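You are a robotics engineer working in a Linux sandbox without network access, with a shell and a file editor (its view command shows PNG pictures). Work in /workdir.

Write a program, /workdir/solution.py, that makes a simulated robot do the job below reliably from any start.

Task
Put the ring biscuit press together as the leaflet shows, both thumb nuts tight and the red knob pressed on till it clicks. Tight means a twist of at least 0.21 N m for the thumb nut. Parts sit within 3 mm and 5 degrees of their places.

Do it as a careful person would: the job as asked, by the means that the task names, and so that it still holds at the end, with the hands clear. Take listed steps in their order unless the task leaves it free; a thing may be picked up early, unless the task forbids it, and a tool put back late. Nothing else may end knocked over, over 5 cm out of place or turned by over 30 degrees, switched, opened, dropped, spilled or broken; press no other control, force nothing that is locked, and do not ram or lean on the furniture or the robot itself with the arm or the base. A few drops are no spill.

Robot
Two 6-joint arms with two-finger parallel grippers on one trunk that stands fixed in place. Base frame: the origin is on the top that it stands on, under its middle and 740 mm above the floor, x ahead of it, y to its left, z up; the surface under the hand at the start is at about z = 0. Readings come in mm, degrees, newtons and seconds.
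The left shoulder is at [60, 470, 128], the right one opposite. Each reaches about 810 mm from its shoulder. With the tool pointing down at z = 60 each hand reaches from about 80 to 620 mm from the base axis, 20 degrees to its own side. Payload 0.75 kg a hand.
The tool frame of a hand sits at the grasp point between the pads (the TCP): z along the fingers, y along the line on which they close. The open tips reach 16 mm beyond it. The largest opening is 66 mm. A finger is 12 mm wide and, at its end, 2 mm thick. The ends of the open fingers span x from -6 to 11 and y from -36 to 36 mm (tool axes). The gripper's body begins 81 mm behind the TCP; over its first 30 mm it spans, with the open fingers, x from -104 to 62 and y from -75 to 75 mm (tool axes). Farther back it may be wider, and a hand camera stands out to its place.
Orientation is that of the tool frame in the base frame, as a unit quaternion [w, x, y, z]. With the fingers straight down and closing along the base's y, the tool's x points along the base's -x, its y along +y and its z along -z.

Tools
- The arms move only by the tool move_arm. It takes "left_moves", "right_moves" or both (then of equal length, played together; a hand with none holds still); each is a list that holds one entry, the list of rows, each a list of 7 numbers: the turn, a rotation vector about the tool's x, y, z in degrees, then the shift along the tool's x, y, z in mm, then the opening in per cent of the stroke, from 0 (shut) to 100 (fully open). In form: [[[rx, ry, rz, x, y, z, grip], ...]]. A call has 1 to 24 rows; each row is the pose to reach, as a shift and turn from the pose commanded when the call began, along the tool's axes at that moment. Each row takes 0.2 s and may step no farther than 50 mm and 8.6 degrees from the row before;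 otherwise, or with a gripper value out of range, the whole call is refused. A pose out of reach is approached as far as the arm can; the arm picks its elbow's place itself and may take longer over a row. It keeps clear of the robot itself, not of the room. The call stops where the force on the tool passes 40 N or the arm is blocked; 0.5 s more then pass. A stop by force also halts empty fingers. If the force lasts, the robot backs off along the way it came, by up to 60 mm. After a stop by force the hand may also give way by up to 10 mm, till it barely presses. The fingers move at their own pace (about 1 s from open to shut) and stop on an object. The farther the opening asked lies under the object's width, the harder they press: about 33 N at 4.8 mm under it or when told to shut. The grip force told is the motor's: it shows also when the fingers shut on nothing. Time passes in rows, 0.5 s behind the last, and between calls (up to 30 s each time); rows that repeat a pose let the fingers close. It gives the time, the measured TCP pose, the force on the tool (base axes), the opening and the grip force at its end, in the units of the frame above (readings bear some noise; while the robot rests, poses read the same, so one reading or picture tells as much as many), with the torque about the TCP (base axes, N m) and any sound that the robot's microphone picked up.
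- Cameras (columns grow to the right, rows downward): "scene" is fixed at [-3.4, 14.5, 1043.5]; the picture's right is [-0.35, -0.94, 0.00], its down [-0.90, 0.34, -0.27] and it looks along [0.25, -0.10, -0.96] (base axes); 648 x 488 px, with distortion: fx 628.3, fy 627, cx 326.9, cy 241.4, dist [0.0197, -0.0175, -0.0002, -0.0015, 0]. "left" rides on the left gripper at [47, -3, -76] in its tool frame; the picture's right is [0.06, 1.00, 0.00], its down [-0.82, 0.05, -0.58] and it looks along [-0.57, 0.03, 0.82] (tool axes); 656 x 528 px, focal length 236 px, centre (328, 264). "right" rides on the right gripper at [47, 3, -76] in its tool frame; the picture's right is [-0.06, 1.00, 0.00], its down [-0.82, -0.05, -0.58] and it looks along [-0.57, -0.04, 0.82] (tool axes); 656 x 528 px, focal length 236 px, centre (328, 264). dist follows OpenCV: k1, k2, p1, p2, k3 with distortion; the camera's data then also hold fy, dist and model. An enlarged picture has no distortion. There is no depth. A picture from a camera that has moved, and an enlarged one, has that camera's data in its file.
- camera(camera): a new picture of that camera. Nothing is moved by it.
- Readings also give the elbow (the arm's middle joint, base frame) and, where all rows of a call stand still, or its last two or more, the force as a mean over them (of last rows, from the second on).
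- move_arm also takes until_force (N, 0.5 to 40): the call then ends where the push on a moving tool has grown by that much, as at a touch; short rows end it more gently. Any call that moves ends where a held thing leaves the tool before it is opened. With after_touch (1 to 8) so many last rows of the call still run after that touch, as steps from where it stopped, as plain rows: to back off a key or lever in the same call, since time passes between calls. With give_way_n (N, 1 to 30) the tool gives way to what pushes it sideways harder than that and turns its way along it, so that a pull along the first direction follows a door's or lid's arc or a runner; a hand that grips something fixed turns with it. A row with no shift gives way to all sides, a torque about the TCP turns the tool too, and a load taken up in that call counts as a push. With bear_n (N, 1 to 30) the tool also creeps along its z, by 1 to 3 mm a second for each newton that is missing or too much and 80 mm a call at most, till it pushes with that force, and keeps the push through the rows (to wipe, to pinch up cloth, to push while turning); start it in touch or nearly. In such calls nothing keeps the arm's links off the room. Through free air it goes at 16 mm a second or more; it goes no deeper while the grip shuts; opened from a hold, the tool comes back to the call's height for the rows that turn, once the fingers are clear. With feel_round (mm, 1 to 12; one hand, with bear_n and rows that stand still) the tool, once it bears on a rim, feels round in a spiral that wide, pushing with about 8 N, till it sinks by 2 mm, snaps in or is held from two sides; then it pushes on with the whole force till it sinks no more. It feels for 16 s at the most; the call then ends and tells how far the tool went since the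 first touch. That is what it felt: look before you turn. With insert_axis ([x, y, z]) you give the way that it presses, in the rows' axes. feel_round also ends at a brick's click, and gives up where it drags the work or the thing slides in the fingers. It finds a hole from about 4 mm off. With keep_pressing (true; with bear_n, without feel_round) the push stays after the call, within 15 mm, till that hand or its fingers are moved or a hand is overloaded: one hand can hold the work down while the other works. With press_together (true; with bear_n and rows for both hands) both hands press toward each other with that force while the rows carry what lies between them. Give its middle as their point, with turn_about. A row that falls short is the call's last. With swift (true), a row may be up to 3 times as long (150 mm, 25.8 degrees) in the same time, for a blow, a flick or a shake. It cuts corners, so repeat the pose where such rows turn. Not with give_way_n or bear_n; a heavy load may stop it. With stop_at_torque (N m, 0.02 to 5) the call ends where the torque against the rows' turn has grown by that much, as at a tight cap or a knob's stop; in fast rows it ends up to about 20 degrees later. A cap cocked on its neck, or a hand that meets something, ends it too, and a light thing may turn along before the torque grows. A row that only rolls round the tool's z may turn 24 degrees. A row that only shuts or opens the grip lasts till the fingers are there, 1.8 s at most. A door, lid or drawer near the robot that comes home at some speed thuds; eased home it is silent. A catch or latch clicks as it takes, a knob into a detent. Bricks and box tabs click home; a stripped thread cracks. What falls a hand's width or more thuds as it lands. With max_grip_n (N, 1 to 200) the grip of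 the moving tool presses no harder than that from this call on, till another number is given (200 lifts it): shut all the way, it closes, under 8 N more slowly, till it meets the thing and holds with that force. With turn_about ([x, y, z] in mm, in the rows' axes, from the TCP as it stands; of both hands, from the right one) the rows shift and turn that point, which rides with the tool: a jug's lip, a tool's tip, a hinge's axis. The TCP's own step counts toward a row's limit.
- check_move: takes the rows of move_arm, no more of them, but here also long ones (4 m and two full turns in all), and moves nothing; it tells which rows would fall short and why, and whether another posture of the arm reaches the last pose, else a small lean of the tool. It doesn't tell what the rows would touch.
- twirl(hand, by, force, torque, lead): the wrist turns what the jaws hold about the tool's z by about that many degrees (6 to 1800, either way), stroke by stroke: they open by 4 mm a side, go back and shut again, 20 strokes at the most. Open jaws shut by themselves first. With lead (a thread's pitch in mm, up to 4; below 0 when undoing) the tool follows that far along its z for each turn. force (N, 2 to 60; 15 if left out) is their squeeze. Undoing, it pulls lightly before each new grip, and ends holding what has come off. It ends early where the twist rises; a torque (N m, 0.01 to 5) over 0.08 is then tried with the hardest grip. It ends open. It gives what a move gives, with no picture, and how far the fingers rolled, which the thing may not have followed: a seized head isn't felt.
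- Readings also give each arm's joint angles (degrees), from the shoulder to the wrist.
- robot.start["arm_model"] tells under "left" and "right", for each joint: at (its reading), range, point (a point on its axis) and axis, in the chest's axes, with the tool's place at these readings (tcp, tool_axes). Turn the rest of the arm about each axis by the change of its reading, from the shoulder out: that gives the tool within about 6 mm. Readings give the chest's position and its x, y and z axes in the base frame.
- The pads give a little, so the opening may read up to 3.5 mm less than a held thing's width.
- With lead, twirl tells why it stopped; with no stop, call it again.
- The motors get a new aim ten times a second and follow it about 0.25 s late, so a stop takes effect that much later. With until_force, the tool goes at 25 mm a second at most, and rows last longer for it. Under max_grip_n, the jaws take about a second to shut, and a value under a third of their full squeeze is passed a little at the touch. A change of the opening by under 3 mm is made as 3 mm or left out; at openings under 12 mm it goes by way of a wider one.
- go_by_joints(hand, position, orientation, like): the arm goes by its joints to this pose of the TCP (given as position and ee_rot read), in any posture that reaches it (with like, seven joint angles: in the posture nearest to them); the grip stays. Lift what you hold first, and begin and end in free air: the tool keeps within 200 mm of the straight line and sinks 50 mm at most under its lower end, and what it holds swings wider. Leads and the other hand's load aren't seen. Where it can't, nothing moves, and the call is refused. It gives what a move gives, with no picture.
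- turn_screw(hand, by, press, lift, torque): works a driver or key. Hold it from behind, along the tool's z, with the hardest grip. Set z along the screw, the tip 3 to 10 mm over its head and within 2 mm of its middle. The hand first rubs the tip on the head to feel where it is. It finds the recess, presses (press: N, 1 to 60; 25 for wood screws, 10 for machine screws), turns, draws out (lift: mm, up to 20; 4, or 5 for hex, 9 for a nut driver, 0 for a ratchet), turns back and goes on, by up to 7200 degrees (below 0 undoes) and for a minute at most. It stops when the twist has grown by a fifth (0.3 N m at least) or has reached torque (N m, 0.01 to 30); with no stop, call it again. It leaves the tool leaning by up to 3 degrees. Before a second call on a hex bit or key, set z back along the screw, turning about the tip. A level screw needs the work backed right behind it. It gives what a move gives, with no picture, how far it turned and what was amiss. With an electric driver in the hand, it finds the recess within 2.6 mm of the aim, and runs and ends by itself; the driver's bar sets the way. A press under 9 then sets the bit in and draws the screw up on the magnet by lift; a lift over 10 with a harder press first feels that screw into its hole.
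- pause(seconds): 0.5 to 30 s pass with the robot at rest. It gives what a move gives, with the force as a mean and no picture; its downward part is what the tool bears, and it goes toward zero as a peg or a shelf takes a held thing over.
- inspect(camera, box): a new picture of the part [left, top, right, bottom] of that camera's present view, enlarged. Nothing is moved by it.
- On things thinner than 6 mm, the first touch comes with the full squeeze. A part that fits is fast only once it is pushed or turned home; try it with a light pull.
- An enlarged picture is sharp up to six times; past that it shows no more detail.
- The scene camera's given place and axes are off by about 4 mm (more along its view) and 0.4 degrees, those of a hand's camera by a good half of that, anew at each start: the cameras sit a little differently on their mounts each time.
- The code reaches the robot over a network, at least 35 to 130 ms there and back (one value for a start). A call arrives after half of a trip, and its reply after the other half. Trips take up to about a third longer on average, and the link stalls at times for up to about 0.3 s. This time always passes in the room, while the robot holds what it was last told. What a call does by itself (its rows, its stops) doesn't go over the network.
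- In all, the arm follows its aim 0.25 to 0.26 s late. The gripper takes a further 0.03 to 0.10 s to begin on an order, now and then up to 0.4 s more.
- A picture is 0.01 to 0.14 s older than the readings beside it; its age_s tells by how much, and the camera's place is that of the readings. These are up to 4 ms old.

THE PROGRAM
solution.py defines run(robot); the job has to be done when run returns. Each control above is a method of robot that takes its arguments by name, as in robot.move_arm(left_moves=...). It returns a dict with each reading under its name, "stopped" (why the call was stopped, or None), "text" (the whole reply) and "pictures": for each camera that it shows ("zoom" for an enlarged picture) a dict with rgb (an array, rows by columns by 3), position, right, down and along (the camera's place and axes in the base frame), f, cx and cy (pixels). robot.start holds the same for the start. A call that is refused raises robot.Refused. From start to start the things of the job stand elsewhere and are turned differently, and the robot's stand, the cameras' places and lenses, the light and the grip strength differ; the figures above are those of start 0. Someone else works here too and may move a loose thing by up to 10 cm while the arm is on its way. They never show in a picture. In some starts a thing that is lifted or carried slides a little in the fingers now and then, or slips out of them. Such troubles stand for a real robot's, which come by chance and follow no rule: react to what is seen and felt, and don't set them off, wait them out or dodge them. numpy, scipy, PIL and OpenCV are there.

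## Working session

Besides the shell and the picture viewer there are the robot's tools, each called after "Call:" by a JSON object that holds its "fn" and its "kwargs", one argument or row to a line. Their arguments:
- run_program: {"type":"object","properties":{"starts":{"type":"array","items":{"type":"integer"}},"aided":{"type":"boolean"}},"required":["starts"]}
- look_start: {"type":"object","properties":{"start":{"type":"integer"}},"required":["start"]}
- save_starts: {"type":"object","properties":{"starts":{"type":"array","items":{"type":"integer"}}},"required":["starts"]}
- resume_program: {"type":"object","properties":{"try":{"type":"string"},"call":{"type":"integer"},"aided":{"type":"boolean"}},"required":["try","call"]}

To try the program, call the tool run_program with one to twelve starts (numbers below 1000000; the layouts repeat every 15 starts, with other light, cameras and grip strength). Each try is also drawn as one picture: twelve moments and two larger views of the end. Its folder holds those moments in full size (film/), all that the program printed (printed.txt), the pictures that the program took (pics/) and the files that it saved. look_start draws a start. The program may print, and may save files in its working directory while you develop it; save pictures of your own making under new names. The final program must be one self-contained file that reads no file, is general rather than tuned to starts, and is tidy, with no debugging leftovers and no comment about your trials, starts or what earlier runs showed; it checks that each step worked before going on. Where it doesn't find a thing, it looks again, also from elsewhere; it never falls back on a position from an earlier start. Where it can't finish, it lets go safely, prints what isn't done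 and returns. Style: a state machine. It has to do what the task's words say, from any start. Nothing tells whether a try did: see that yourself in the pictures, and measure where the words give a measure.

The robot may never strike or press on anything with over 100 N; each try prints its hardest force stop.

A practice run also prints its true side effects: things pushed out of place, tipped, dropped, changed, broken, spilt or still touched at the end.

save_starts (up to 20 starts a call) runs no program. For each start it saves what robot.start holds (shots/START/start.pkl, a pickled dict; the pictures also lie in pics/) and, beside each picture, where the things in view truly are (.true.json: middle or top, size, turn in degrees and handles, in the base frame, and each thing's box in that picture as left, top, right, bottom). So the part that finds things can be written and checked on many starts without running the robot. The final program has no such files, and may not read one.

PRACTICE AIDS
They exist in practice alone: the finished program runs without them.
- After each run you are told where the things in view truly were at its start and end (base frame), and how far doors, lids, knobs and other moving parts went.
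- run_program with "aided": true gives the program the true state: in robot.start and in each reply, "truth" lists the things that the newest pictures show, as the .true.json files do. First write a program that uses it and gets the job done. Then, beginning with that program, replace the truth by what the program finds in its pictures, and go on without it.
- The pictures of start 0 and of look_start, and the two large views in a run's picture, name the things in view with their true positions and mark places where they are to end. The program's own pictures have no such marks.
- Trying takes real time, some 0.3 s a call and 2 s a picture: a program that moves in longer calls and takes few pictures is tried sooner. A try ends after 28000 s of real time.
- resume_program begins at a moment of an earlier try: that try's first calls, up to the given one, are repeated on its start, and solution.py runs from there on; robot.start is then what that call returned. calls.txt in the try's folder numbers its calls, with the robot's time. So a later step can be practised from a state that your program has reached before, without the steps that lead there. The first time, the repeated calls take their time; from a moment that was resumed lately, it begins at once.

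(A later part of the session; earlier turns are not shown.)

View /workdir/view/a.png

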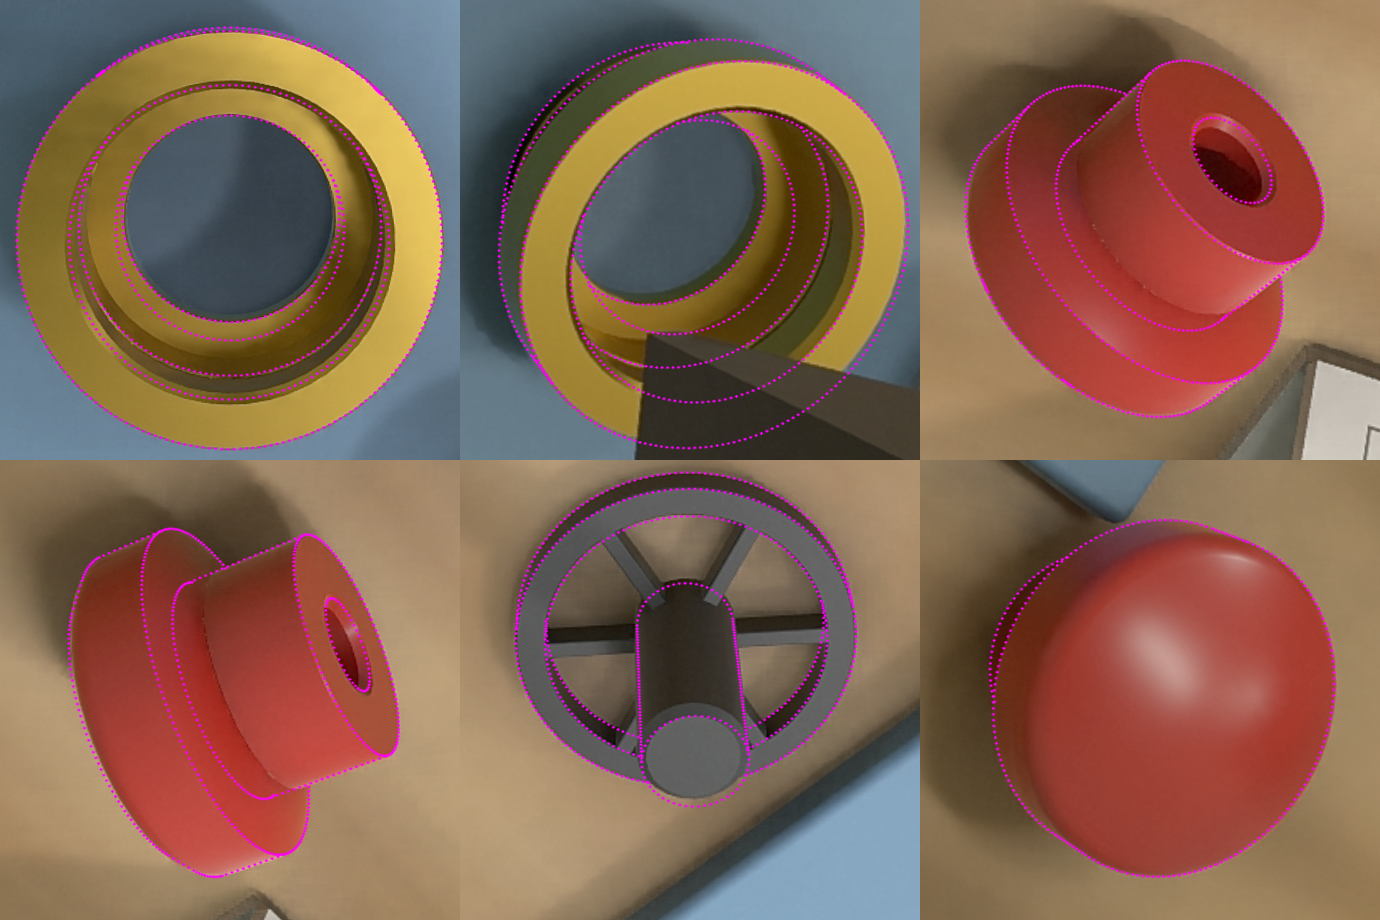

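```bash
cd /workdir; ls -la . src exp runs; wc -l src/* exp/*
```

```text
.:
total 56
drwxr-xr-x  9 agent agent 4096 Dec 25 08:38 .
drwxr-xr-x 22 root  root  4096 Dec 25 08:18 ..
drwxr-xr-x  2 agent agent 4096 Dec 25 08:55 exp
-rw-r--r--  1 agent agent  600 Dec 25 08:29 mont.py
drwxr-xr-x  2 agent agent 4096 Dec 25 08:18 pics
drwxr-xr-x 10 agent agent 4096 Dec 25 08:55 runs
drwxr-xr-x 17 agent agent 4096 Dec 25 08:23 shots
-rw-r--r--  1 agent agent 8756 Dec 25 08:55 solution.py
drwxr-xr-x  2 agent agent 4096 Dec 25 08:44 src
drwxr-xr-x  3 agent agent 4096 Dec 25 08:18 start0
drwxr-xr-x  2 agent agent 4096 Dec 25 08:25 view

exp:
total 44
drwxr-xr-x 2 agent agent 4096 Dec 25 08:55 .
drwxr-xr-x 9 agent agent 4096 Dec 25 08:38 ..
-rw-r--r-- 1 agent agent 2963 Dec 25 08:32 base.py
-rw-r--r-- 1 agent agent 2261 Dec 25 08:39 dims.py
-rw-r--r-- 1 agent agent 1134 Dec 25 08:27 e1.py
-rw-r--r-- 1 agent agent 1807 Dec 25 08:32 e2.py
-rw-r--r-- 1 agent agent 2082 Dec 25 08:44 e3.py
-rw-r--r-- 1 agent agent 1716 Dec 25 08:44 e3b.py
-rw-r--r-- 1 agent agent  933 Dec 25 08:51 e4.py
-rw-r--r-- 1 agent agent  907 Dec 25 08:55 e5.py
-rw-r--r-- 1 agent agent 3655 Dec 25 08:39 off.py

runs:
total 40
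drwxr-xr-x 10 agent agent 4096 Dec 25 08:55 .
drwxr-xr-x  9 agent agent 4096 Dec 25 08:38 ..
drwxr-xr-x  3 agent agent 4096 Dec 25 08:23 002_start1
drwxr-xr-x  4 agent agent 4096 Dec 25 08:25 003_start4
drwxr-xr-x  4 agent agent 4096 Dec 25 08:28 004_start4
drwxr-xr-x  4 agent agent 4096 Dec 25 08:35 005_start10
drwxr-xr-x  4 agent agent 4096 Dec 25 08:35 005_start2
drwxr-xr-x  4 agent agent 4096 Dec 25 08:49 006_start14
drwxr-xr-x  4 agent agent 4096 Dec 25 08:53 007_start14
drwxr-xr-x  4 agent agent 4096 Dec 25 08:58 008_start14

src:
total 36
drwxr-xr-x 2 agent agent 4096 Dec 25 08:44 .
drwxr-xr-x 9 agent agent 4096 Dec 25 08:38 ..
-rw-r--r-- 1 agent agent 2267 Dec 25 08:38 a_geom.py
-rw-r--r-- 1 agent agent 7811 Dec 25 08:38 b_shapes.py
-rw-r--r-- 1 agent agent 8924 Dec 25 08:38 d_fit.py
-rw-r--r-- 1 agent agent 3500 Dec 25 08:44 e_kin.py
   90 src/a_geom.py
  161 src/b_shapes.py
  162 src/d_fit.py
   69 src/e_kin.py
   52 exp/base.py
   30 exp/dims.py
   26 exp/e1.py
   31 exp/e2.py
   30 exp/e3.py
   24 exp/e3b.py
   14 exp/e4.py
   22 exp/e5.py
   60 exp/off.py
  771 total
```

```bash
cd /workdir; cat src/a_geom.py src/b_shapes.py
```

```text
import time

import cv2
import numpy as np
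from scipy.spatial.transform import Rotation

X, Y, Z = np.eye(3)


# ---------------------------------------------------------------- geometry

def unit(v):
    v = np.asarray(v, float)
    return v / np.maximum(np.linalg.norm(v, axis=-1, keepdims=True), 1e-12)


def norm(v):
    return float(np.linalg.norm(v))


def rot(vector):
    """Rotation matrix of a rotation vector in degrees."""
    return cv2.Rodrigues(np.radians(np.asarray(vector, float)))[0]


def rotvec(R):
    return np.degrees(Rotation.from_matrix(R).as_rotvec())


def angle(a, b):
    return float(np.degrees(np.arccos(np.clip(unit(a) @ unit(b), -1, 1))))


def swing(a, b):
    """The smallest rotation that takes direction a to direction b."""
    axis = np.cross(unit(a), unit(b))
    if norm(axis) < 1e-9:
        axis = np.cross(a, X if abs(unit(a)[0]) < 0.9 else Y)
    return rot(unit(axis) * angle(a, b))


def heading(v):
    return float(np.degrees(np.arctan2(v[1], v[0])))


def level(azimuth):
    return np.array([np.cos(np.radians(azimuth)), np.sin(np.radians(azimuth)), 0.0])


def wrap(degrees):
    return (degrees + 180.0) % 360.0 - 180.0


class Pose:
    """A rigid transform; p in mm."""

    def __init__(self, R=None, p=(0, 0, 0)):
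        self.R = np.eye(3) if R is None else np.array(R, float)
        self.p = np.array(p, float)

    def __matmul__(self, other):
        return Pose(self.R @ other.R, self.R @ other.p + self.p)

    def __call__(self, points):
        return np.asarray(points, float) @ self.R.T + self.p

    def local(self, points):
        return (np.asarray(points, float) - self.p) @ self.R

    def inv(self):
        return Pose(self.R.T, -self.R.T @ self.p)

    def shifted(self, shift):
        return Pose(self.R, self.p + shift)

    def turned(self, R, pivot):
        return Pose(R @ self.R, R @ (self.p - pivot) + pivot)

    def toward(self, other, share):
        return Pose(rot(rotvec(other.R @ self.R.T) * share) @ self.R, self.p + (other.p - self.p) * share)

    def gap(self, other):
        """Distance (mm) and turn (degrees) to another pose."""
        return norm(other.p - self.p), norm(rotvec(other.R @ self.R.T))

    @property
    def axis(self):
        return self.R[:, 2]


# ---------------------------------------------------------------- shapes

def slab(start, step, low, high):
    """Where rays start + t * step lie between two bounds, as an interval of t."""
    step = np.where(np.abs(step) < 1e-9, 1e-9, step)
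    a, b = (low - start) / step, (high - start) / step
    return np.minimum(a, b), np.maximum(a, b)


def disc(start, step, centre, radius):
    """Where rays lie within a circle of the xy plane, as an interval of t."""
    ox, oy = start[:, 0] - centre[0], start[:, 1] - centre[1]
    a = step[:, 0] ** 2 + step[:, 1] ** 2 + 1e-12
    b = (ox * step[:, 0] + oy * step[:, 1]) / a
    square = b * b - (ox * ox + oy * oy - radius * radius) / a
    root = np.sqrt(np.maximum(square, 0))
    return np.where(square > 0, -b - root, np.inf), np.where(square > 0, -b + root, -np.inf)


class Solid:
    """An upright prism: a disc (size is its radius) or a rectangle (size: half sides), with round holes."""

    def __init__(self, size, low, high, centre=(0, 0), holes=()):
        self.size, self.low, self.high = size, low, high
        self.centre, self.holes = np.array(centre, float), holes
        self.round = np.isscalar(size)

    def blocks(self, start, step):
        near, far = slab(start[:, 2], step[:, 2], self.low, self.high)
        spans = [disc(start, step, self.centre, self.size)] if self.round else [
            slab(start[:, i] - self.centre[i], step[:, i], -self.size[i], self.size[i]) for i in (0, 1)]
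        for a, b in spans + [(0.0, 1.0)]:
            near, far = np.maximum(near, a), np.minimum(far, b)
        hit = near < far
        for centre, radius in self.holes:
            a, b = disc(start, step, centre, radius)
            hit &= ~((a <= near) & (b >= far))
        return hit

    def distance(self, points):
        """Signed distance of points, holes left aside."""
        flat = points[..., :2] - self.centre
        up = np.maximum(self.low - points[..., 2], points[..., 2] - self.high)
        if self.round:
            sides = [np.hypot(flat[..., 0], flat[..., 1]) - self.size, up]
        else:
            sides = [np.abs(flat[..., 0]) - self.size[0], np.abs(flat[..., 1]) - self.size[1], up]
        return np.sqrt(sum(np.maximum(s, 0) ** 2 for s in sides)) + np.minimum(np.maximum.reduce(sides), 0)


class Shape:
    """The solids of a thing and the edges that it shows in a picture."""

    def __init__(self):
        self.solids, self.rings, self.walls, self.lines, self.fillets = [], [], [], [], []

    def turned(self, profile, centre=(0, 0), smooth=()):
        """Add a turned body. The (radius, z) profile runs out along the bottom, up the outside and back in.
        The corners listed in smooth show only where they are the outline."""
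        points = np.array(profile, float)
        for i, point in enumerate(points):
            before, after = points[i - 1], points[(i + 1) % len(points)]
            normals = [unit([d[1], -d[0]]) for d in (point - before, after - point)]
            if point[0] > 0:
                self.rings.append((centre, point, normals, i in smooth))
            if normals[1][0] > 0.05:
                self.walls.append((centre, point, after, normals[1]))
        heights = np.unique(points[:, 1])
        for low, high in zip(heights, heights[1:]):
            radii = sorted(min(np.interp([low, high], *np.array(sorted([a[::-1], b[::-1]], key=tuple)).T))
                           for a, b in zip(points, np.roll(points, -1, 0))
                           if min(a[1], b[1]) <= low and max(a[1], b[1]) >= high)
            holes = [(centre, radii[0])] if radii[0] > 0 else []
            self.solids.append(Solid(radii[-1], low, high, centre, holes))
        return self

    def plate(self, length, width, height, holes=(), fillet=0.0):
        """Add a plate with its bottom at z = 0; holes are (x, radius) along its middle line."""
        half, middle = np.array([length, width, height]) / 2, np.array([0, 0, height / 2])
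        for along in range(3):
            i, j = [k for k in range(3) if k != along]
            for a, b in ((1, 1), (1, -1), (-1, 1), (-1, -1)):
                first, second, reach = np.eye(3)[i] * a, np.eye(3)[j] * b, np.eye(3)[along] * (half - fillet)
                at = middle + (first + second) * (half - fillet)
                (self.fillets if fillet else self.lines).append((at - reach, at + reach, first, second, fillet))
        for x, radius in holes:
            for z, face in ((0, -1), (height, 1)):
                self.rings.append(((x, 0), np.array([radius, z]), [np.array([-1, 0]), np.array([0, face])], False))
        shave = 0.3 * fillet
        self.solids.append(Solid(half[:2] - shave, 0, height - shave, holes=[((x, 0), r) for x, r in holes]))
        return self

    def edges(self, eye, spacing):
        """Points on the edges that face an eye, with their tangents and the directions out of the solid."""
        found = []

        def add_line(a, b, out):
            count = max(int(norm(b - a) / spacing), 1)
            points = a + np.outer((np.arange(count) + 0.5) / count, b - a)
            found.append((points, np.tile(unit(b - a), (count, 1)), np.tile(out, (count, 1))))

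        for centre, (radius, z), normals, smooth in self.rings:
            count = max(int(2 * np.pi * radius / spacing), 10)
            turn = (np.arange(count) + 0.5) * 2 * np.pi / count
            radial = np.stack([np.cos(turn), np.sin(turn), 0 * turn], 1)
            points = radial * radius + [centre[0], centre[1], z]
            faces = [radial * n[0] + Z * n[1] for n in normals]
            front = [np.sum(face * (eye - points), 1) > 0 for face in faces]
            keep = front[0] ^ front[1] if smooth else front[0] | front[1]
            tangents = np.stack([-radial[:, 1], radial[:, 0], 0 * turn], 1)
            found.append((points[keep], tangents[keep], unit(faces[0] + faces[1])[keep]))
        for centre, a, b, normal in self.walls:
            to_eye = eye - [centre[0], centre[1], a[1]]
            cosine = (a[0] - to_eye[2] * normal[1] / normal[0]) / max(np.hypot(*to_eye[:2]), 1e-6)
            if abs(cosine) < 1:
                for side in (1, -1):
                    radial = level(heading(to_eye) + side * np.degrees(np.arccos(cosine)))
                    ends = [radial * r + [centre[0], centre[1], z] for r, z in (a, b)]
                    add_line(*ends, radial * normal[0] + Z * normal[1])
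        for a, b, first, second, _ in self.lines:
            if max(first @ (eye - a), second @ (eye - a)) > 0:
                add_line(a, b, unit(first + second))
        for a, b, first, second, radius in self.fillets:
            u, v = first @ (eye - a), second @ (eye - a)
            if u * v < 0:
                out = unit(first * abs(v) + second * abs(u))
                add_line(a + radius * out, b + radius * out, out)
        return [np.concatenate(part) for part in zip(*found)]

    def blocks(self, start, step):
        return np.logical_or.reduce([solid.blocks(start, step) for solid in self.solids])

    def distance(self, points):
        return np.minimum.reduce([solid.distance(points) for solid in self.solids])


class Body:
    """A shape at a pose."""

    def __init__(self, kind, pose):
        self.kind, self.pose, self.shape = kind, pose, SHAPES[kind]

    def moved(self, motion):
        return Body(self.kind, motion @ self.pose)

    def blocks(self, points, eye):
        start = self.pose.local(points)
        return self.shape.blocks(start, self.pose.local(eye) - start)

    def distance(self, points):
        return self.shape.distance(self.pose.local(points))

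    @property
    def height(self):
        return max(solid.high for solid in self.shape.solids)

    @property
    def middle(self):
        return self.pose(Z * self.height / 2)
```

```bash
cd /workdir; cat src/d_fit.py src/e_kin.py
```

```text
# ---------------------------------------------------------------- pictures and edge fitting

class View:
    """A pinhole picture; the camera pose's axes are the picture's right, down and viewing direction."""

    def __init__(self, rgb, camera, f, centre, screens=(), valid=None):
        self.rgb, self.camera, self.f, self.centre = rgb, camera, f, np.array(centre, float)
        self.screens = list(screens)
        self.valid = np.ones(rgb.shape[:2], np.uint8) if valid is None else valid
        self._tone = None

    @property
    def tone(self):
        """The picture on a scale where dark and bright edges count alike."""
        if self._tone is None:
            self._tone = cv2.GaussianBlur(np.log(self.rgb.astype(np.float32) + 20), (0, 0), 0.7)
        return self._tone

    def project(self, points):
        local = self.camera.local(points)
        return self.centre + self.f * local[..., :2] / np.maximum(local[..., 2:], 1e-3)

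    def ray(self, pixel):
        return unit(self.camera.R @ np.append((np.asarray(pixel) - self.centre) / self.f, 1))

    def on_plane(self, pixel, z):
        ray = self.ray(pixel)
        return self.camera.p + ray * (z - self.camera.p[2]) / min(ray[2], -1e-3)

    def inside(self, pixels, margin=2):
        size = np.array(self.valid.shape[::-1])
        within = np.all((pixels >= margin) & (pixels < size - 1 - margin), -1)
        index = np.clip(pixels, 0, size - 1).astype(int)
        return within & (self.valid[index[..., 1], index[..., 0]] > 0)

    def scale(self, point):
        """Millimetres to the pixel at a point."""
        return max(self.camera.local(point)[2], 20.0) / self.f

    def aimed(self, point, grain, size):
        """The same picture from a camera turned straight at a point, with grain mm to the pixel there."""
        camera = self.camera.turned(swing(self.camera.axis, point - self.camera.p), self.camera.p)
        f, centre = norm(point - camera.p) / grain, (size - 1) / 2
        source = np.array([[self.f, 0, self.centre[0]], [0, self.f, self.centre[1]], [0, 0, 1]])
        target = np.array([[f, 0, centre], [0, f, centre], [0, 0, 1]])
        warp = target @ camera.R.T @ self.camera.R @ np.linalg.inv(source)
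        shrink = grain / self.scale(point)
        rgb = cv2.GaussianBlur(self.rgb, (0, 0), 0.4 * shrink) if shrink > 1.3 else self.rgb
        rgb = cv2.warpPerspective(rgb, warp, (size, size), borderMode=cv2.BORDER_REPLICATE)
        valid = cv2.warpPerspective(self.valid, warp, (size, size), flags=cv2.INTER_NEAREST)
        return View(rgb, camera, f, (centre, centre), self.screens, valid)

    def outline(self, bodies, others=(), step=5.0):
        """Visible edge points of bodies: their places, pixels and normals in the picture."""
        eye, found = self.camera.p, []
        for body in bodies:
            spacing = max(step * self.scale(body.middle), 0.5)
            points, tangents, outs = body.shape.edges(body.pose.local(eye), spacing)
            found.append((body.pose(points), tangents @ body.pose.R.T, outs @ body.pose.R.T))
        points, tangents, outs = [np.concatenate(part) for part in zip(*found)]
        keep = self.inside(self.project(points)) & (self.camera.local(points)[:, 2] > 10)
        points, tangents, lifted = points[keep], tangents[keep], (points + 0.25 * outs)[keep]
        for body in [*bodies, *others, *self.screens]:
            if len(points):
                keep = ~body.blocks(lifted, eye)
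                points, tangents, lifted = points[keep], tangents[keep], lifted[keep]
        pixels = self.project(points)
        along = unit(self.project(points + 0.05 * tangents) - pixels)
        return points, pixels, np.stack([-along[:, 1], along[:, 0]], 1)

    def contrast(self, pixels, normals, reach):
        """Edge strength along each normal, at offsets -reach ... reach pixels."""
        offsets = np.arange(-reach - 1, reach + 2, dtype=float)
        line = pixels[:, None] + normals[:, None] * offsets[None, :, None]
        along = np.stack([normals[:, 1], -normals[:, 0]], 1)[:, None]
        tone = sum(cv2.remap(self.tone, (line + along * t).astype(np.float32), None, cv2.INTER_LINEAR,
                             borderMode=cv2.BORDER_REPLICATE) for t in (-1.5, 0, 1.5)) / 3
        return np.linalg.norm(tone[:, 2:] - tone[:, :-2], axis=2) * self.inside(line[:, 1:-1], 1)

    def match(self, pixels, normals, spread):
        """For each edge point the offset to the likeliest edge in the picture, and how clear that edge is."""
        reach = int(np.ceil(2.2 * spread)) + 2
        strength = self.contrast(pixels, normals, reach)
        before, here, after = strength[:, :-2], strength[:, 1:-1], strength[:, 2:]
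        peak = (here >= before) & (here > after)
        offsets = np.arange(1 - reach, reach) + 0.5 * (after - before) / np.maximum(2 * here - before - after, 1e-6)
        clear = np.where(peak, here ** 2 / (here ** 2 + EDGE ** 2), 0)
        best = np.argmax(clear * np.exp(-0.5 * (np.where(peak, offsets, 0) / spread) ** 2), 1)
        rows = np.arange(len(pixels))
        return np.where(peak[rows, best], offsets[rows, best], 0), clear[rows, best]


EDGE = 0.09


class Fit:
    """The rigid motion that lays bodies on their edges in pictures, with the share of edge points that agree."""

    def __init__(self, motion, score=0.0, count=0, spread=None):
        self.motion, self.score, self.count = motion, score, count
        self.spread = np.full(6, np.inf) if spread is None else spread


def fit_edges(views, bodies, others=(), shift=5.0, turn=5.0, spreads=(6, 4, 2.5, 1.5, 1, 1), pivot=None, step=5.0):
    """Refine the common pose of bodies. shift (mm) and turn (degrees) say how far it may be off,
    in one number or along the base's axes; spreads are the search widths in pixels."""
    pivot = bodies[0].middle if pivot is None else pivot
    prior = np.diag(1 / np.concatenate([np.broadcast_to(shift, 3), np.radians(np.broadcast_to(turn, 3))]) ** 2)
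    motion, fit = Pose(), None
    for spread in spreads:
        moved, centre, seen = [body.moved(motion) for body in bodies], motion(pivot), []
        for view in views:
            points, pixels, normals = view.outline(moved, others, step)
            if len(points):
                offsets, clear = view.match(pixels, normals, spread)
                local = view.camera.local(points)
                slope = np.column_stack([normals, -np.sum(normals * local[:, :2], 1) / local[:, 2]])
                pull = (slope * view.f / local[:, 2:]) @ view.camera.R.T
                seen.append((np.hstack([pull, np.cross(points - centre, pull)]), offsets, clear))
        if sum(len(part[1]) for part in seen) < 12:
            return Fit(Pose())
        jacobian, offsets, clear = [np.concatenate(part) for part in zip(*seen)]
        so_far = np.concatenate([centre - pivot, np.radians(rotvec(motion.R))])
        change = np.zeros(6)
        for _ in range(4):
            weights = clear / (1 + ((offsets - jacobian @ change) / (0.6 * spread)) ** 2) ** 2 / (4 * spread ** 2)
            normal = (jacobian.T * weights) @ jacobian + prior
            change = np.linalg.solve(normal, jacobian.T @ (weights * offsets) - prior @ so_far)
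        motion = motion.turned(rot(np.degrees(change[3:])), centre).shifted(change[:3])
        agree = clear * np.exp(-0.5 * ((offsets - jacobian @ change) / 0.9) ** 2)
        fit = Fit(motion, float(agree.mean()), len(agree),
                  np.sqrt(np.diag(np.linalg.inv(normal))) * np.repeat([1, 180 / np.pi], 3))
    return fit


class Slider:
    """Finds where outlines fit best as they slide over a picture."""
    BINS = 8

    def __init__(self, view):
        self.view = view
        gx, gy = (cv2.Sobel(view.tone, cv2.CV_32F, *order, scale=0.25) for order in ((1, 0), (0, 1)))
        xx, xy, yy = (gx * gx).sum(2), (gx * gy).sum(2), (gy * gy).sum(2)
        inner = cv2.erode(view.valid, np.ones((5, 5), np.uint8))
        self.maps = []
        for turn in np.arange(self.BINS) * np.pi / self.BINS:
            c, s = np.cos(turn), np.sin(turn)
            across = c * c * xx + 2 * c * s * xy + s * s * yy
            response = across / (across + EDGE ** 2) * (across / (xx + yy + 1e-9)) ** 3 * inner
            self.maps.append(cv2.GaussianBlur(response.astype(np.float32), (0, 0), 0.8))

    def scores(self, pixels, normals, reach):
        """Mean edge response of an outline at all shifts up to reach pixels."""
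        size = 2 * reach + 1
        maps = [cv2.copyMakeBorder(m, *[reach + 1] * 4, cv2.BORDER_CONSTANT, value=0.15) for m in self.maps]
        bins = np.round(np.arctan2(normals[:, 1], normals[:, 0]) / np.pi * self.BINS).astype(int) % self.BINS
        total = np.zeros((size, size), np.float32)
        for (u, v), k in zip(np.round(pixels).astype(int) + 1, bins):
            total += maps[k][v:v + size, u:u + size]
        return total / max(len(pixels), 1)


# ---------------------------------------------------------------- the arm's build

UPPER_ARM, UPPER_BEND, FOREARM, HAND = 305.85, 11.227, 300.0, 199.7
TOOL_AXES = np.array([[0, 0, 1], [0, 1, 0], [-1, 0, 0.0]])
JOINT_LOW = np.array([-170, -95, 30, -165, 10, -168.0])
JOINT_HIGH = np.array([170, 66, 172, 165, 121, 168.0])
OPEN = 66.0
PAD = np.array([2.5, 0, 9.0])


def tool_rotation(azimuth, tilt):
    """The tool pointing down, leaning by tilt toward an azimuth, with its camera on the near side."""
    return rot(Z * azimuth) @ rot(Y * (90 - tilt)) @ TOOL_AXES


def chain(shoulder, q):
    """Tool pose, and a point on and the direction of each joint's axis."""
    waist = rot(Z * q[0])
    elbow = shoulder + waist @ rot(Y * (q[1] + UPPER_BEND)) @ Z * UPPER_ARM
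    fore = waist @ rot(Y * (q[1] + q[2] - 90))
    wrist = elbow + fore[:, 0] * FOREARM
    rolled = fore @ rot(X * q[3])
    R = rolled @ rot(Y * q[4]) @ rot(X * q[5]) @ TOOL_AXES
    points = np.array([shoulder, shoulder, elbow, wrist, wrist, wrist])
    axes = np.array([Z, waist[:, 1], waist[:, 1], fore[:, 0], rolled[:, 1], R[:, 2]])
    return Pose(R, wrist + R[:, 2] * HAND), points, axes


def joints_for(shoulder, tool):
    """Joint angles (elbow up, wrist bent down) for a tool pose, or as near to it as the arm stretches."""
    to_wrist = tool.p - tool.axis * HAND - shoulder
    span = min(norm(to_wrist), UPPER_ARM + FOREARM - 1e-3)
    rise = np.degrees(np.arctan2(to_wrist[2], np.hypot(*to_wrist[:2])))
    at_shoulder, at_wrist = (np.degrees(np.arccos(np.clip((span ** 2 + a ** 2 - b ** 2) / (2 * span * a), -1, 1)))
                             for a, b in ((UPPER_ARM, FOREARM), (FOREARM, UPPER_ARM)))
    waist, lift, dip = heading(to_wrist), 90 - rise - at_shoulder - UPPER_BEND, at_wrist - rise
    M = (rot(Z * waist) @ rot(Y * dip)).T @ tool.R @ TOOL_AXES.T
    return np.array([waist, lift, dip - lift + 90, heading([-M[2, 0], M[1, 0]]),
                     np.degrees(np.arccos(np.clip(M[0, 0], -1, 1))), heading([M[0, 2], M[0, 1]])])


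def finger_corners(side, width):
    """Corners of a finger in the tool frame."""
    rows = [(16, -2.5, 7.5, 0, 2), (-33, -23, 21, 4.3, 27), (-48, -29, 30, 5.6, 28), (-58, -27, 27, 6.5, 28)]
    return np.array([(x, side * (width / 2 + y), z) for z, x0, x1, y0, y1 in rows for x in (x0, x1) for y in (y0, y1)])


def hand_balls(width):
    """Balls (x, y, z, radius) that fill the hand in the tool frame; the fingers' come first."""
    balls = []
    for side in (1, -1):
        for z in (15, 10, 4, -3, -11, -20, -30, -41, -50):
            radius = np.interp(z, [-33, 16], [11.5, 1.0])
            inner = np.interp(z, [-58, 16], [6.5, 0])
            low, high = np.interp(z, [-48, -33, 16], [-29, -23, -2.5]), np.interp(z, [-48, -33, 16], [30, 21, 7.5])
            balls += [(x, side * (width / 2 + inner + radius), z, radius)
                      for x in np.linspace(low + 0.7 * radius, high - 0.7 * radius, 4)]
        balls += [(x, side * (width / 2 + 18), -69, 13) for x in (-10, 10)]
    balls += [(x, y, -93, 14) for x in (-10, 10) for y in np.linspace(-65, 65, 9)]
    balls += [(x, y, -102, 5) for x in (-29, 29) for y in np.linspace(-70, 70, 13)]
    balls += [(52, 0, -85, 13), (33, 0, -90, 8), (-30, 0, -97, 9), (-48, 0, -132, 14)]
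    balls += [(x, y, z, 15) for x, z in ((-91, -117), (-70, -129)) for y in (-10, 10)]
    balls += [(-8, 0, -125, 30), (0, 0, -160, 38), (0, 0, -200, 45)]
    return np.array(balls, float)


FINGER_BALLS = 76
```

```bash
cd /workdir; cat exp/off.py exp/dims.py exp/e3.py
```

```text
import sys,pickle,json,glob
G=globals()
for f in ['src/a_geom.py','src/b_shapes.py','exp/dims.py','src/d_fit.py']: exec(open('/workdir/'+f).read(),G)
np.set_printoptions(precision=2,suppress=True,linewidth=170)
def mkview(p):
    R=np.array([p['right'],p['down'],p['along']]).T; u,_,v=np.linalg.svd(R)
    return View(p['rgb'],Pose(u@v,p['position']),p['f'],(p['cx']-0.5,p['cy']-0.5))
def draw(view,bodies,others=(),sc=1,gamma=0.7):
    im=(255*(view.rgb[:,:,::-1]/255.)**gamma).astype(np.uint8)
    im=cv2.resize(im,None,fx=sc,fy=sc,interpolation=cv2.INTER_CUBIC)
    P,uv,n=view.outline(bodies,others,step=6/sc)
    for u in (uv+0.5)*sc-0.5: cv2.circle(im,(int(u[0]*16),int(u[1]*16)),12,(255,0,255),-1,cv2.LINE_AA,4)
    return im
def grid(ims,cols,path):
    H=max(i.shape[0] for i in ims);W=max(i.shape[1] for i in ims); rows=(len(ims)+cols-1)//cols
    M=np.zeros((rows*H,cols*W,3),np.uint8)
    for k,i in enumerate(ims): M[k//cols*H:k//cols*H+i.shape[0],k%cols*W:k%cols*W+i.shape[1]]=i
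    cv2.imwrite(path,M)
def loadpic(path):
    p=json.load(open(path[:-4]+'.json')); p['rgb']=cv2.imread(path)[:,:,::-1].copy(); return p
def slide(view,bodies,reach,others=()):
    P,uv,n=view.outline(bodies,others,step=6)
    S=Slider(view).scores(uv,n,reach); j,i=np.unravel_index(S.argmax(),S.shape)
    c=bodies[0].middle; px=view.project(c)
    return Pose(p=view.camera.p+view.ray(px+[i-reach,j-reach])*norm(c-view.camera.p)-c),S.max()
from scipy.spatial import cKDTree
def fitdims(obs,keys,spreads=(5,3,2,1.5,1,1),step=4):
    """obs: list of [view, body, others]; poses free per obs"""
    global SHAPES
    for spread in spreads:
        H=np.eye(len(keys))*0.05; g=np.zeros(len(keys)); alt=[]
        for k in keys:
            d=dict(D); d[k]+=0.02; alt.append(shapes(d))
        for o in obs:
            v,b,oth=o
            f=fit_edges([v],[b],oth,shift=10,turn=5,spreads=(spread,spread)); b=o[1]=b.moved(f.motion)
            P,uv,n=v.outline([b],oth,step); off,cl=v.match(uv,n,spread)
            loc=v.camera.local(P); pull=(np.column_stack([n,-np.sum(n*loc[:,:2],1)/loc[:,2]])*v.f/loc[:,2:])@v.camera.R.T
            Jp=np.hstack([pull,np.cross(P-b.middle,pull)]); Jd=np.zeros((len(P),len(keys)))
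            for i,S in enumerate(alt):
                b2=Body(b.kind,b.pose); b2.shape=S[b.kind]; P2,_,_=v.outline([b2],oth,step)
                dd,ix=cKDTree(P2).query(P); Jd[:,i]=np.where(dd<0.1,np.sum((P2[ix]-P)*pull,1)/0.02,0)
            w=cl/(1+(off/(0.6*spread))**2)**2
            A=(Jp.T*w)@Jp+np.diag([1e-2]*3+[100]*3); B=(Jp.T*w)@Jd; Ai=np.linalg.inv(A)
            H+=(Jd.T*w)@Jd-B.T@Ai@B; g+=Jd.T@(w*off)-B.T@Ai@(Jp.T@(w*off))
        dx=np.linalg.solve(H,g)
        for k,x in zip(keys,dx): D[k]+=float(np.clip(1.3*x,-2,2))
        SHAPES.update(shapes(D))
        for o in obs: o[1]=Body(o[1].kind,o[1].pose)
    print({k:(round(D[k],2),round(float(s),2)) for k,s in zip(keys,np.sqrt(np.diag(np.linalg.inv(H))))})
def quat(q): return Rotation.from_quat([q[1],q[2],q[3],q[0]]).as_matrix()
def coarse_cam(v,bodies,grain=1.5,size=320,reach=30):
    c=bodies[0].middle; a=v.aimed(c,grain,size); sl=Slider(a); best=(0,)
    for roll in range(-6,7,2):
      for sc in (0.95,1,1.05):
        m=Pose().turned(rot(a.camera.axis*roll),c).shifted((c-a.camera.p)*(sc-1))
        P,uv,n=a.outline([b.moved(m) for b in bodies],step=4); S=sl.scores(uv,n,reach); j,i=np.unravel_index(S.argmax(),S.shape)
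        if S.max()>best[0]: best=(S.max(),m.turned(swing(a.camera.axis,a.ray(a.centre+[i-reach,j-reach])),a.camera.p))
    m=best[1]; f=fit_edges([a],[b.moved(m) for b in bodies],shift=15,turn=4,spreads=(4,3,2,1.5,1))
    return f.motion@m
D=dict(base_h=14,fil=2.5,ring_o=33,ring_i=27,ring_h=18,post_x=62,sh_r=9,sh_h=66,post_r=5,post_h=176,th_r=4,top=196,base_l=190,base_w=110,
 dish_o=25,dish_i=22,dish_h=18,dish_f=3,
 yoke_hx=62,yoke_hr=6.2,yoke_br=24,
 br_hx=62,br_hr=6.2,br_cr=6,
 cup_o=28,cup_lo=23.5,cup_fz=14,cup_i=21,cup_li=16,cup_lz=10,cup_h=23,
 die_o=20,die_i=17,die_t=4,die_s=6,die_h=30,
 bar_o=20,bar_i=18,bar_h=88,
 pl_o=17,pl_t=16,pl_r=5,pl_h=128,
 sl_o=9,sl_i=6.2,sl_h=85,
 nut_o=13.7,nut_hub=8,nut_z=5,nut_i=4.2,nut_h=16,
 kn_o=21,kn_hub=13,kn_z=16,kn_z2=26,kn_i=5)
def shapes(D):
    g=type('g',(),D); S={}
    s=Shape().plate(g.base_l,g.base_w,g.base_h,fillet=g.fil).turned([(g.ring_i,g.base_h),(g.ring_o,g.base_h),(g.ring_o,g.ring_h),(g.ring_i,g.ring_h)])
    for x in(-g.post_x,g.post_x):
        s.turned([(0,g.base_h),(g.sh_r,g.base_h),(g.sh_r,g.sh_h),(g.post_r,g.sh_h),(g.post_r,g.post_h),(g.th_r,g.post_h),(g.th_r,g.top),(0,g.top)],(x,0))
    S['stand']=s
    S['dish']=Shape().turned([(0,0),(g.dish_o,0),(g.dish_o,g.dish_h),(g.dish_i,g.dish_h),(g.dish_i,g.dish_f),(0,g.dish_f)])
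    S['yoke']=Shape().plate(156,58,10,[(-g.yoke_hx,g.yoke_hr),(0,g.yoke_br),(g.yoke_hx,g.yoke_hr)])
    S['bridge']=Shape().plate(156,30,12,[(-g.br_hx,g.br_hr),(0,g.br_cr),(g.br_hx,g.br_hr)])
    S['cup']=Shape().turned([(g.cup_li,0),(g.cup_lo,0),(g.cup_lo,g.cup_fz),(g.cup_o,g.cup_fz),(g.cup_o,g.cup_h),(g.cup_i,g.cup_h),(g.cup_i,g.cup_lz),(g.cup_li,g.cup_lz)])
    S['die']=Shape().turned([(g.die_i,0),(g.die_o,0),(g.die_o,g.die_t),(g.die_i,g.die_t)]).turned([(0,0),(g.die_s,0),(g.die_s,g.die_h),(0,g.die_h)])
    S['barrel']=Shape().turned([(g.bar_i,0),(g.bar_o,0),(g.bar_o,g.bar_h),(g.bar_i,g.bar_h)])
    S['plunger']=Shape().turned([(0,0),(g.pl_o,0),(g.pl_o,g.pl_t),(g.pl_r,g.pl_t),(g.pl_r,g.pl_h),(0,g.pl_h)])
    S['sleeve']=Shape().turned([(g.sl_i,0),(g.sl_o,0),(g.sl_o,g.sl_h),(g.sl_i,g.sl_h)])
    S['nut']=Shape().turned([(g.nut_i,0),(g.nut_hub,0),(g.nut_hub,g.nut_z),(g.nut_o,g.nut_z),(g.nut_o,g.nut_h),(g.nut_i,g.nut_h)])
    S['knob']=Shape().turned([(g.kn_i,0),(g.kn_hub,0),(g.kn_hub,g.kn_z),(g.kn_o,g.kn_z),(g.kn_o,g.kn_z2),(g.kn_o-3,g.kn_z2+3),(10,31.3),(0,32),(0,20),(g.kn_i,20)],smooth=(4,5,6))
    S['board']=Shape().plate(220,220,8,fillet=1.5)
    return S
SHAPES=shapes(D)
import pickle
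np.set_printoptions(precision=2,suppress=True,linewidth=170)
def quat(q): return Rotation.from_quat([q[1],q[2],q[3],q[0]]).as_matrix()
SH={'left':np.array([60,470,128.]),'right':np.array([60,-470,128.])}
class A:
    def __init__(s,robot,h):
        s.r=robot; s.h=h; s.S=SH[h]; s.last=dict(robot.start); s.cmd=s.read(); s.g=100; s.log=[]; s.pics=[]
    def read(s): return Pose(quat(s.last[s.h+'_ee_rot']),s.last[s.h+'_position'])
    def play(s,poses,**kw):
        for i in range(0,len(poses),20):
            part=poses[i:i+20]; inv=s.cmd.inv()
            rows=[[*map(float,rotvec((inv@p).R)),*map(float,(inv@p).p),s.g] for p in part]
            s.last=s.r.move_arm(**{s.h+'_moves':[rows]},**kw); s.cmd=part[-1]
            if s.last['stopped']:
                print('STOP',s.last['stopped']); s.cmd=s.read(); return False
        s.log.append((joints_for(s.S,s.cmd),joints_for(s.S,s.read()),s.cmd,s.read(),s.last[s.h+'_force'],s.last['clock']))
        return True
    def goj(s,T,hold=1,**kw):
        q0,q1=joints_for(s.S,s.cmd),joints_for(s.S,T); d,a=s.cmd.gap(T)
        n=int(max(d/30,a/6,np.abs(q1-q0).max()/5))+1
        return s.play([chain(s.S,q0+(q1-q0)*i/n)[0] for i in range(1,n+1)]+[T]*hold,**kw)
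    def line(s,T,step=20,hold=0,**kw):
        d,a=s.cmd.gap(T); n=int(max(d/step,a/6))+1; c=s.cmd
        return s.play([c.toward(T,i/n) for i in range(1,n+1)]+[T]*hold,**kw)
    def pic(s,name,target,z):
        c=(s.read()@Pose(np.array([[0.06*(1 if s.h=='left' else -1),1,0],[-0.82,0.05*(1 if s.h=='left' else -1),-0.58],[-0.57,0.034*(1 if s.h=='left' else -1),0.82]]).T,[47,0,-76])).local(target)
        c=np.array([328,264])+235.7*c[:2]/c[2]; w,h=328/z,264/z; x=np.clip(c[0],w,656-w); y=np.clip(c[1],h,528-h)
        r=s.r.inspect(camera=s.h,box=[float(b) for b in(x-w,y-h,x+w,y+h)]); p=dict(r['pictures']['zoom']); p['name']=name; p['cam']=s.h
        p['read']={k:v for k,v in s.last.items() if k not in('pictures','text','arm_model','truth')}; p['truth']=r.get('truth')
        cv2.imwrite(name+'.png',p['rgb'][:,:,::-1]); s.pics.append(p)
```

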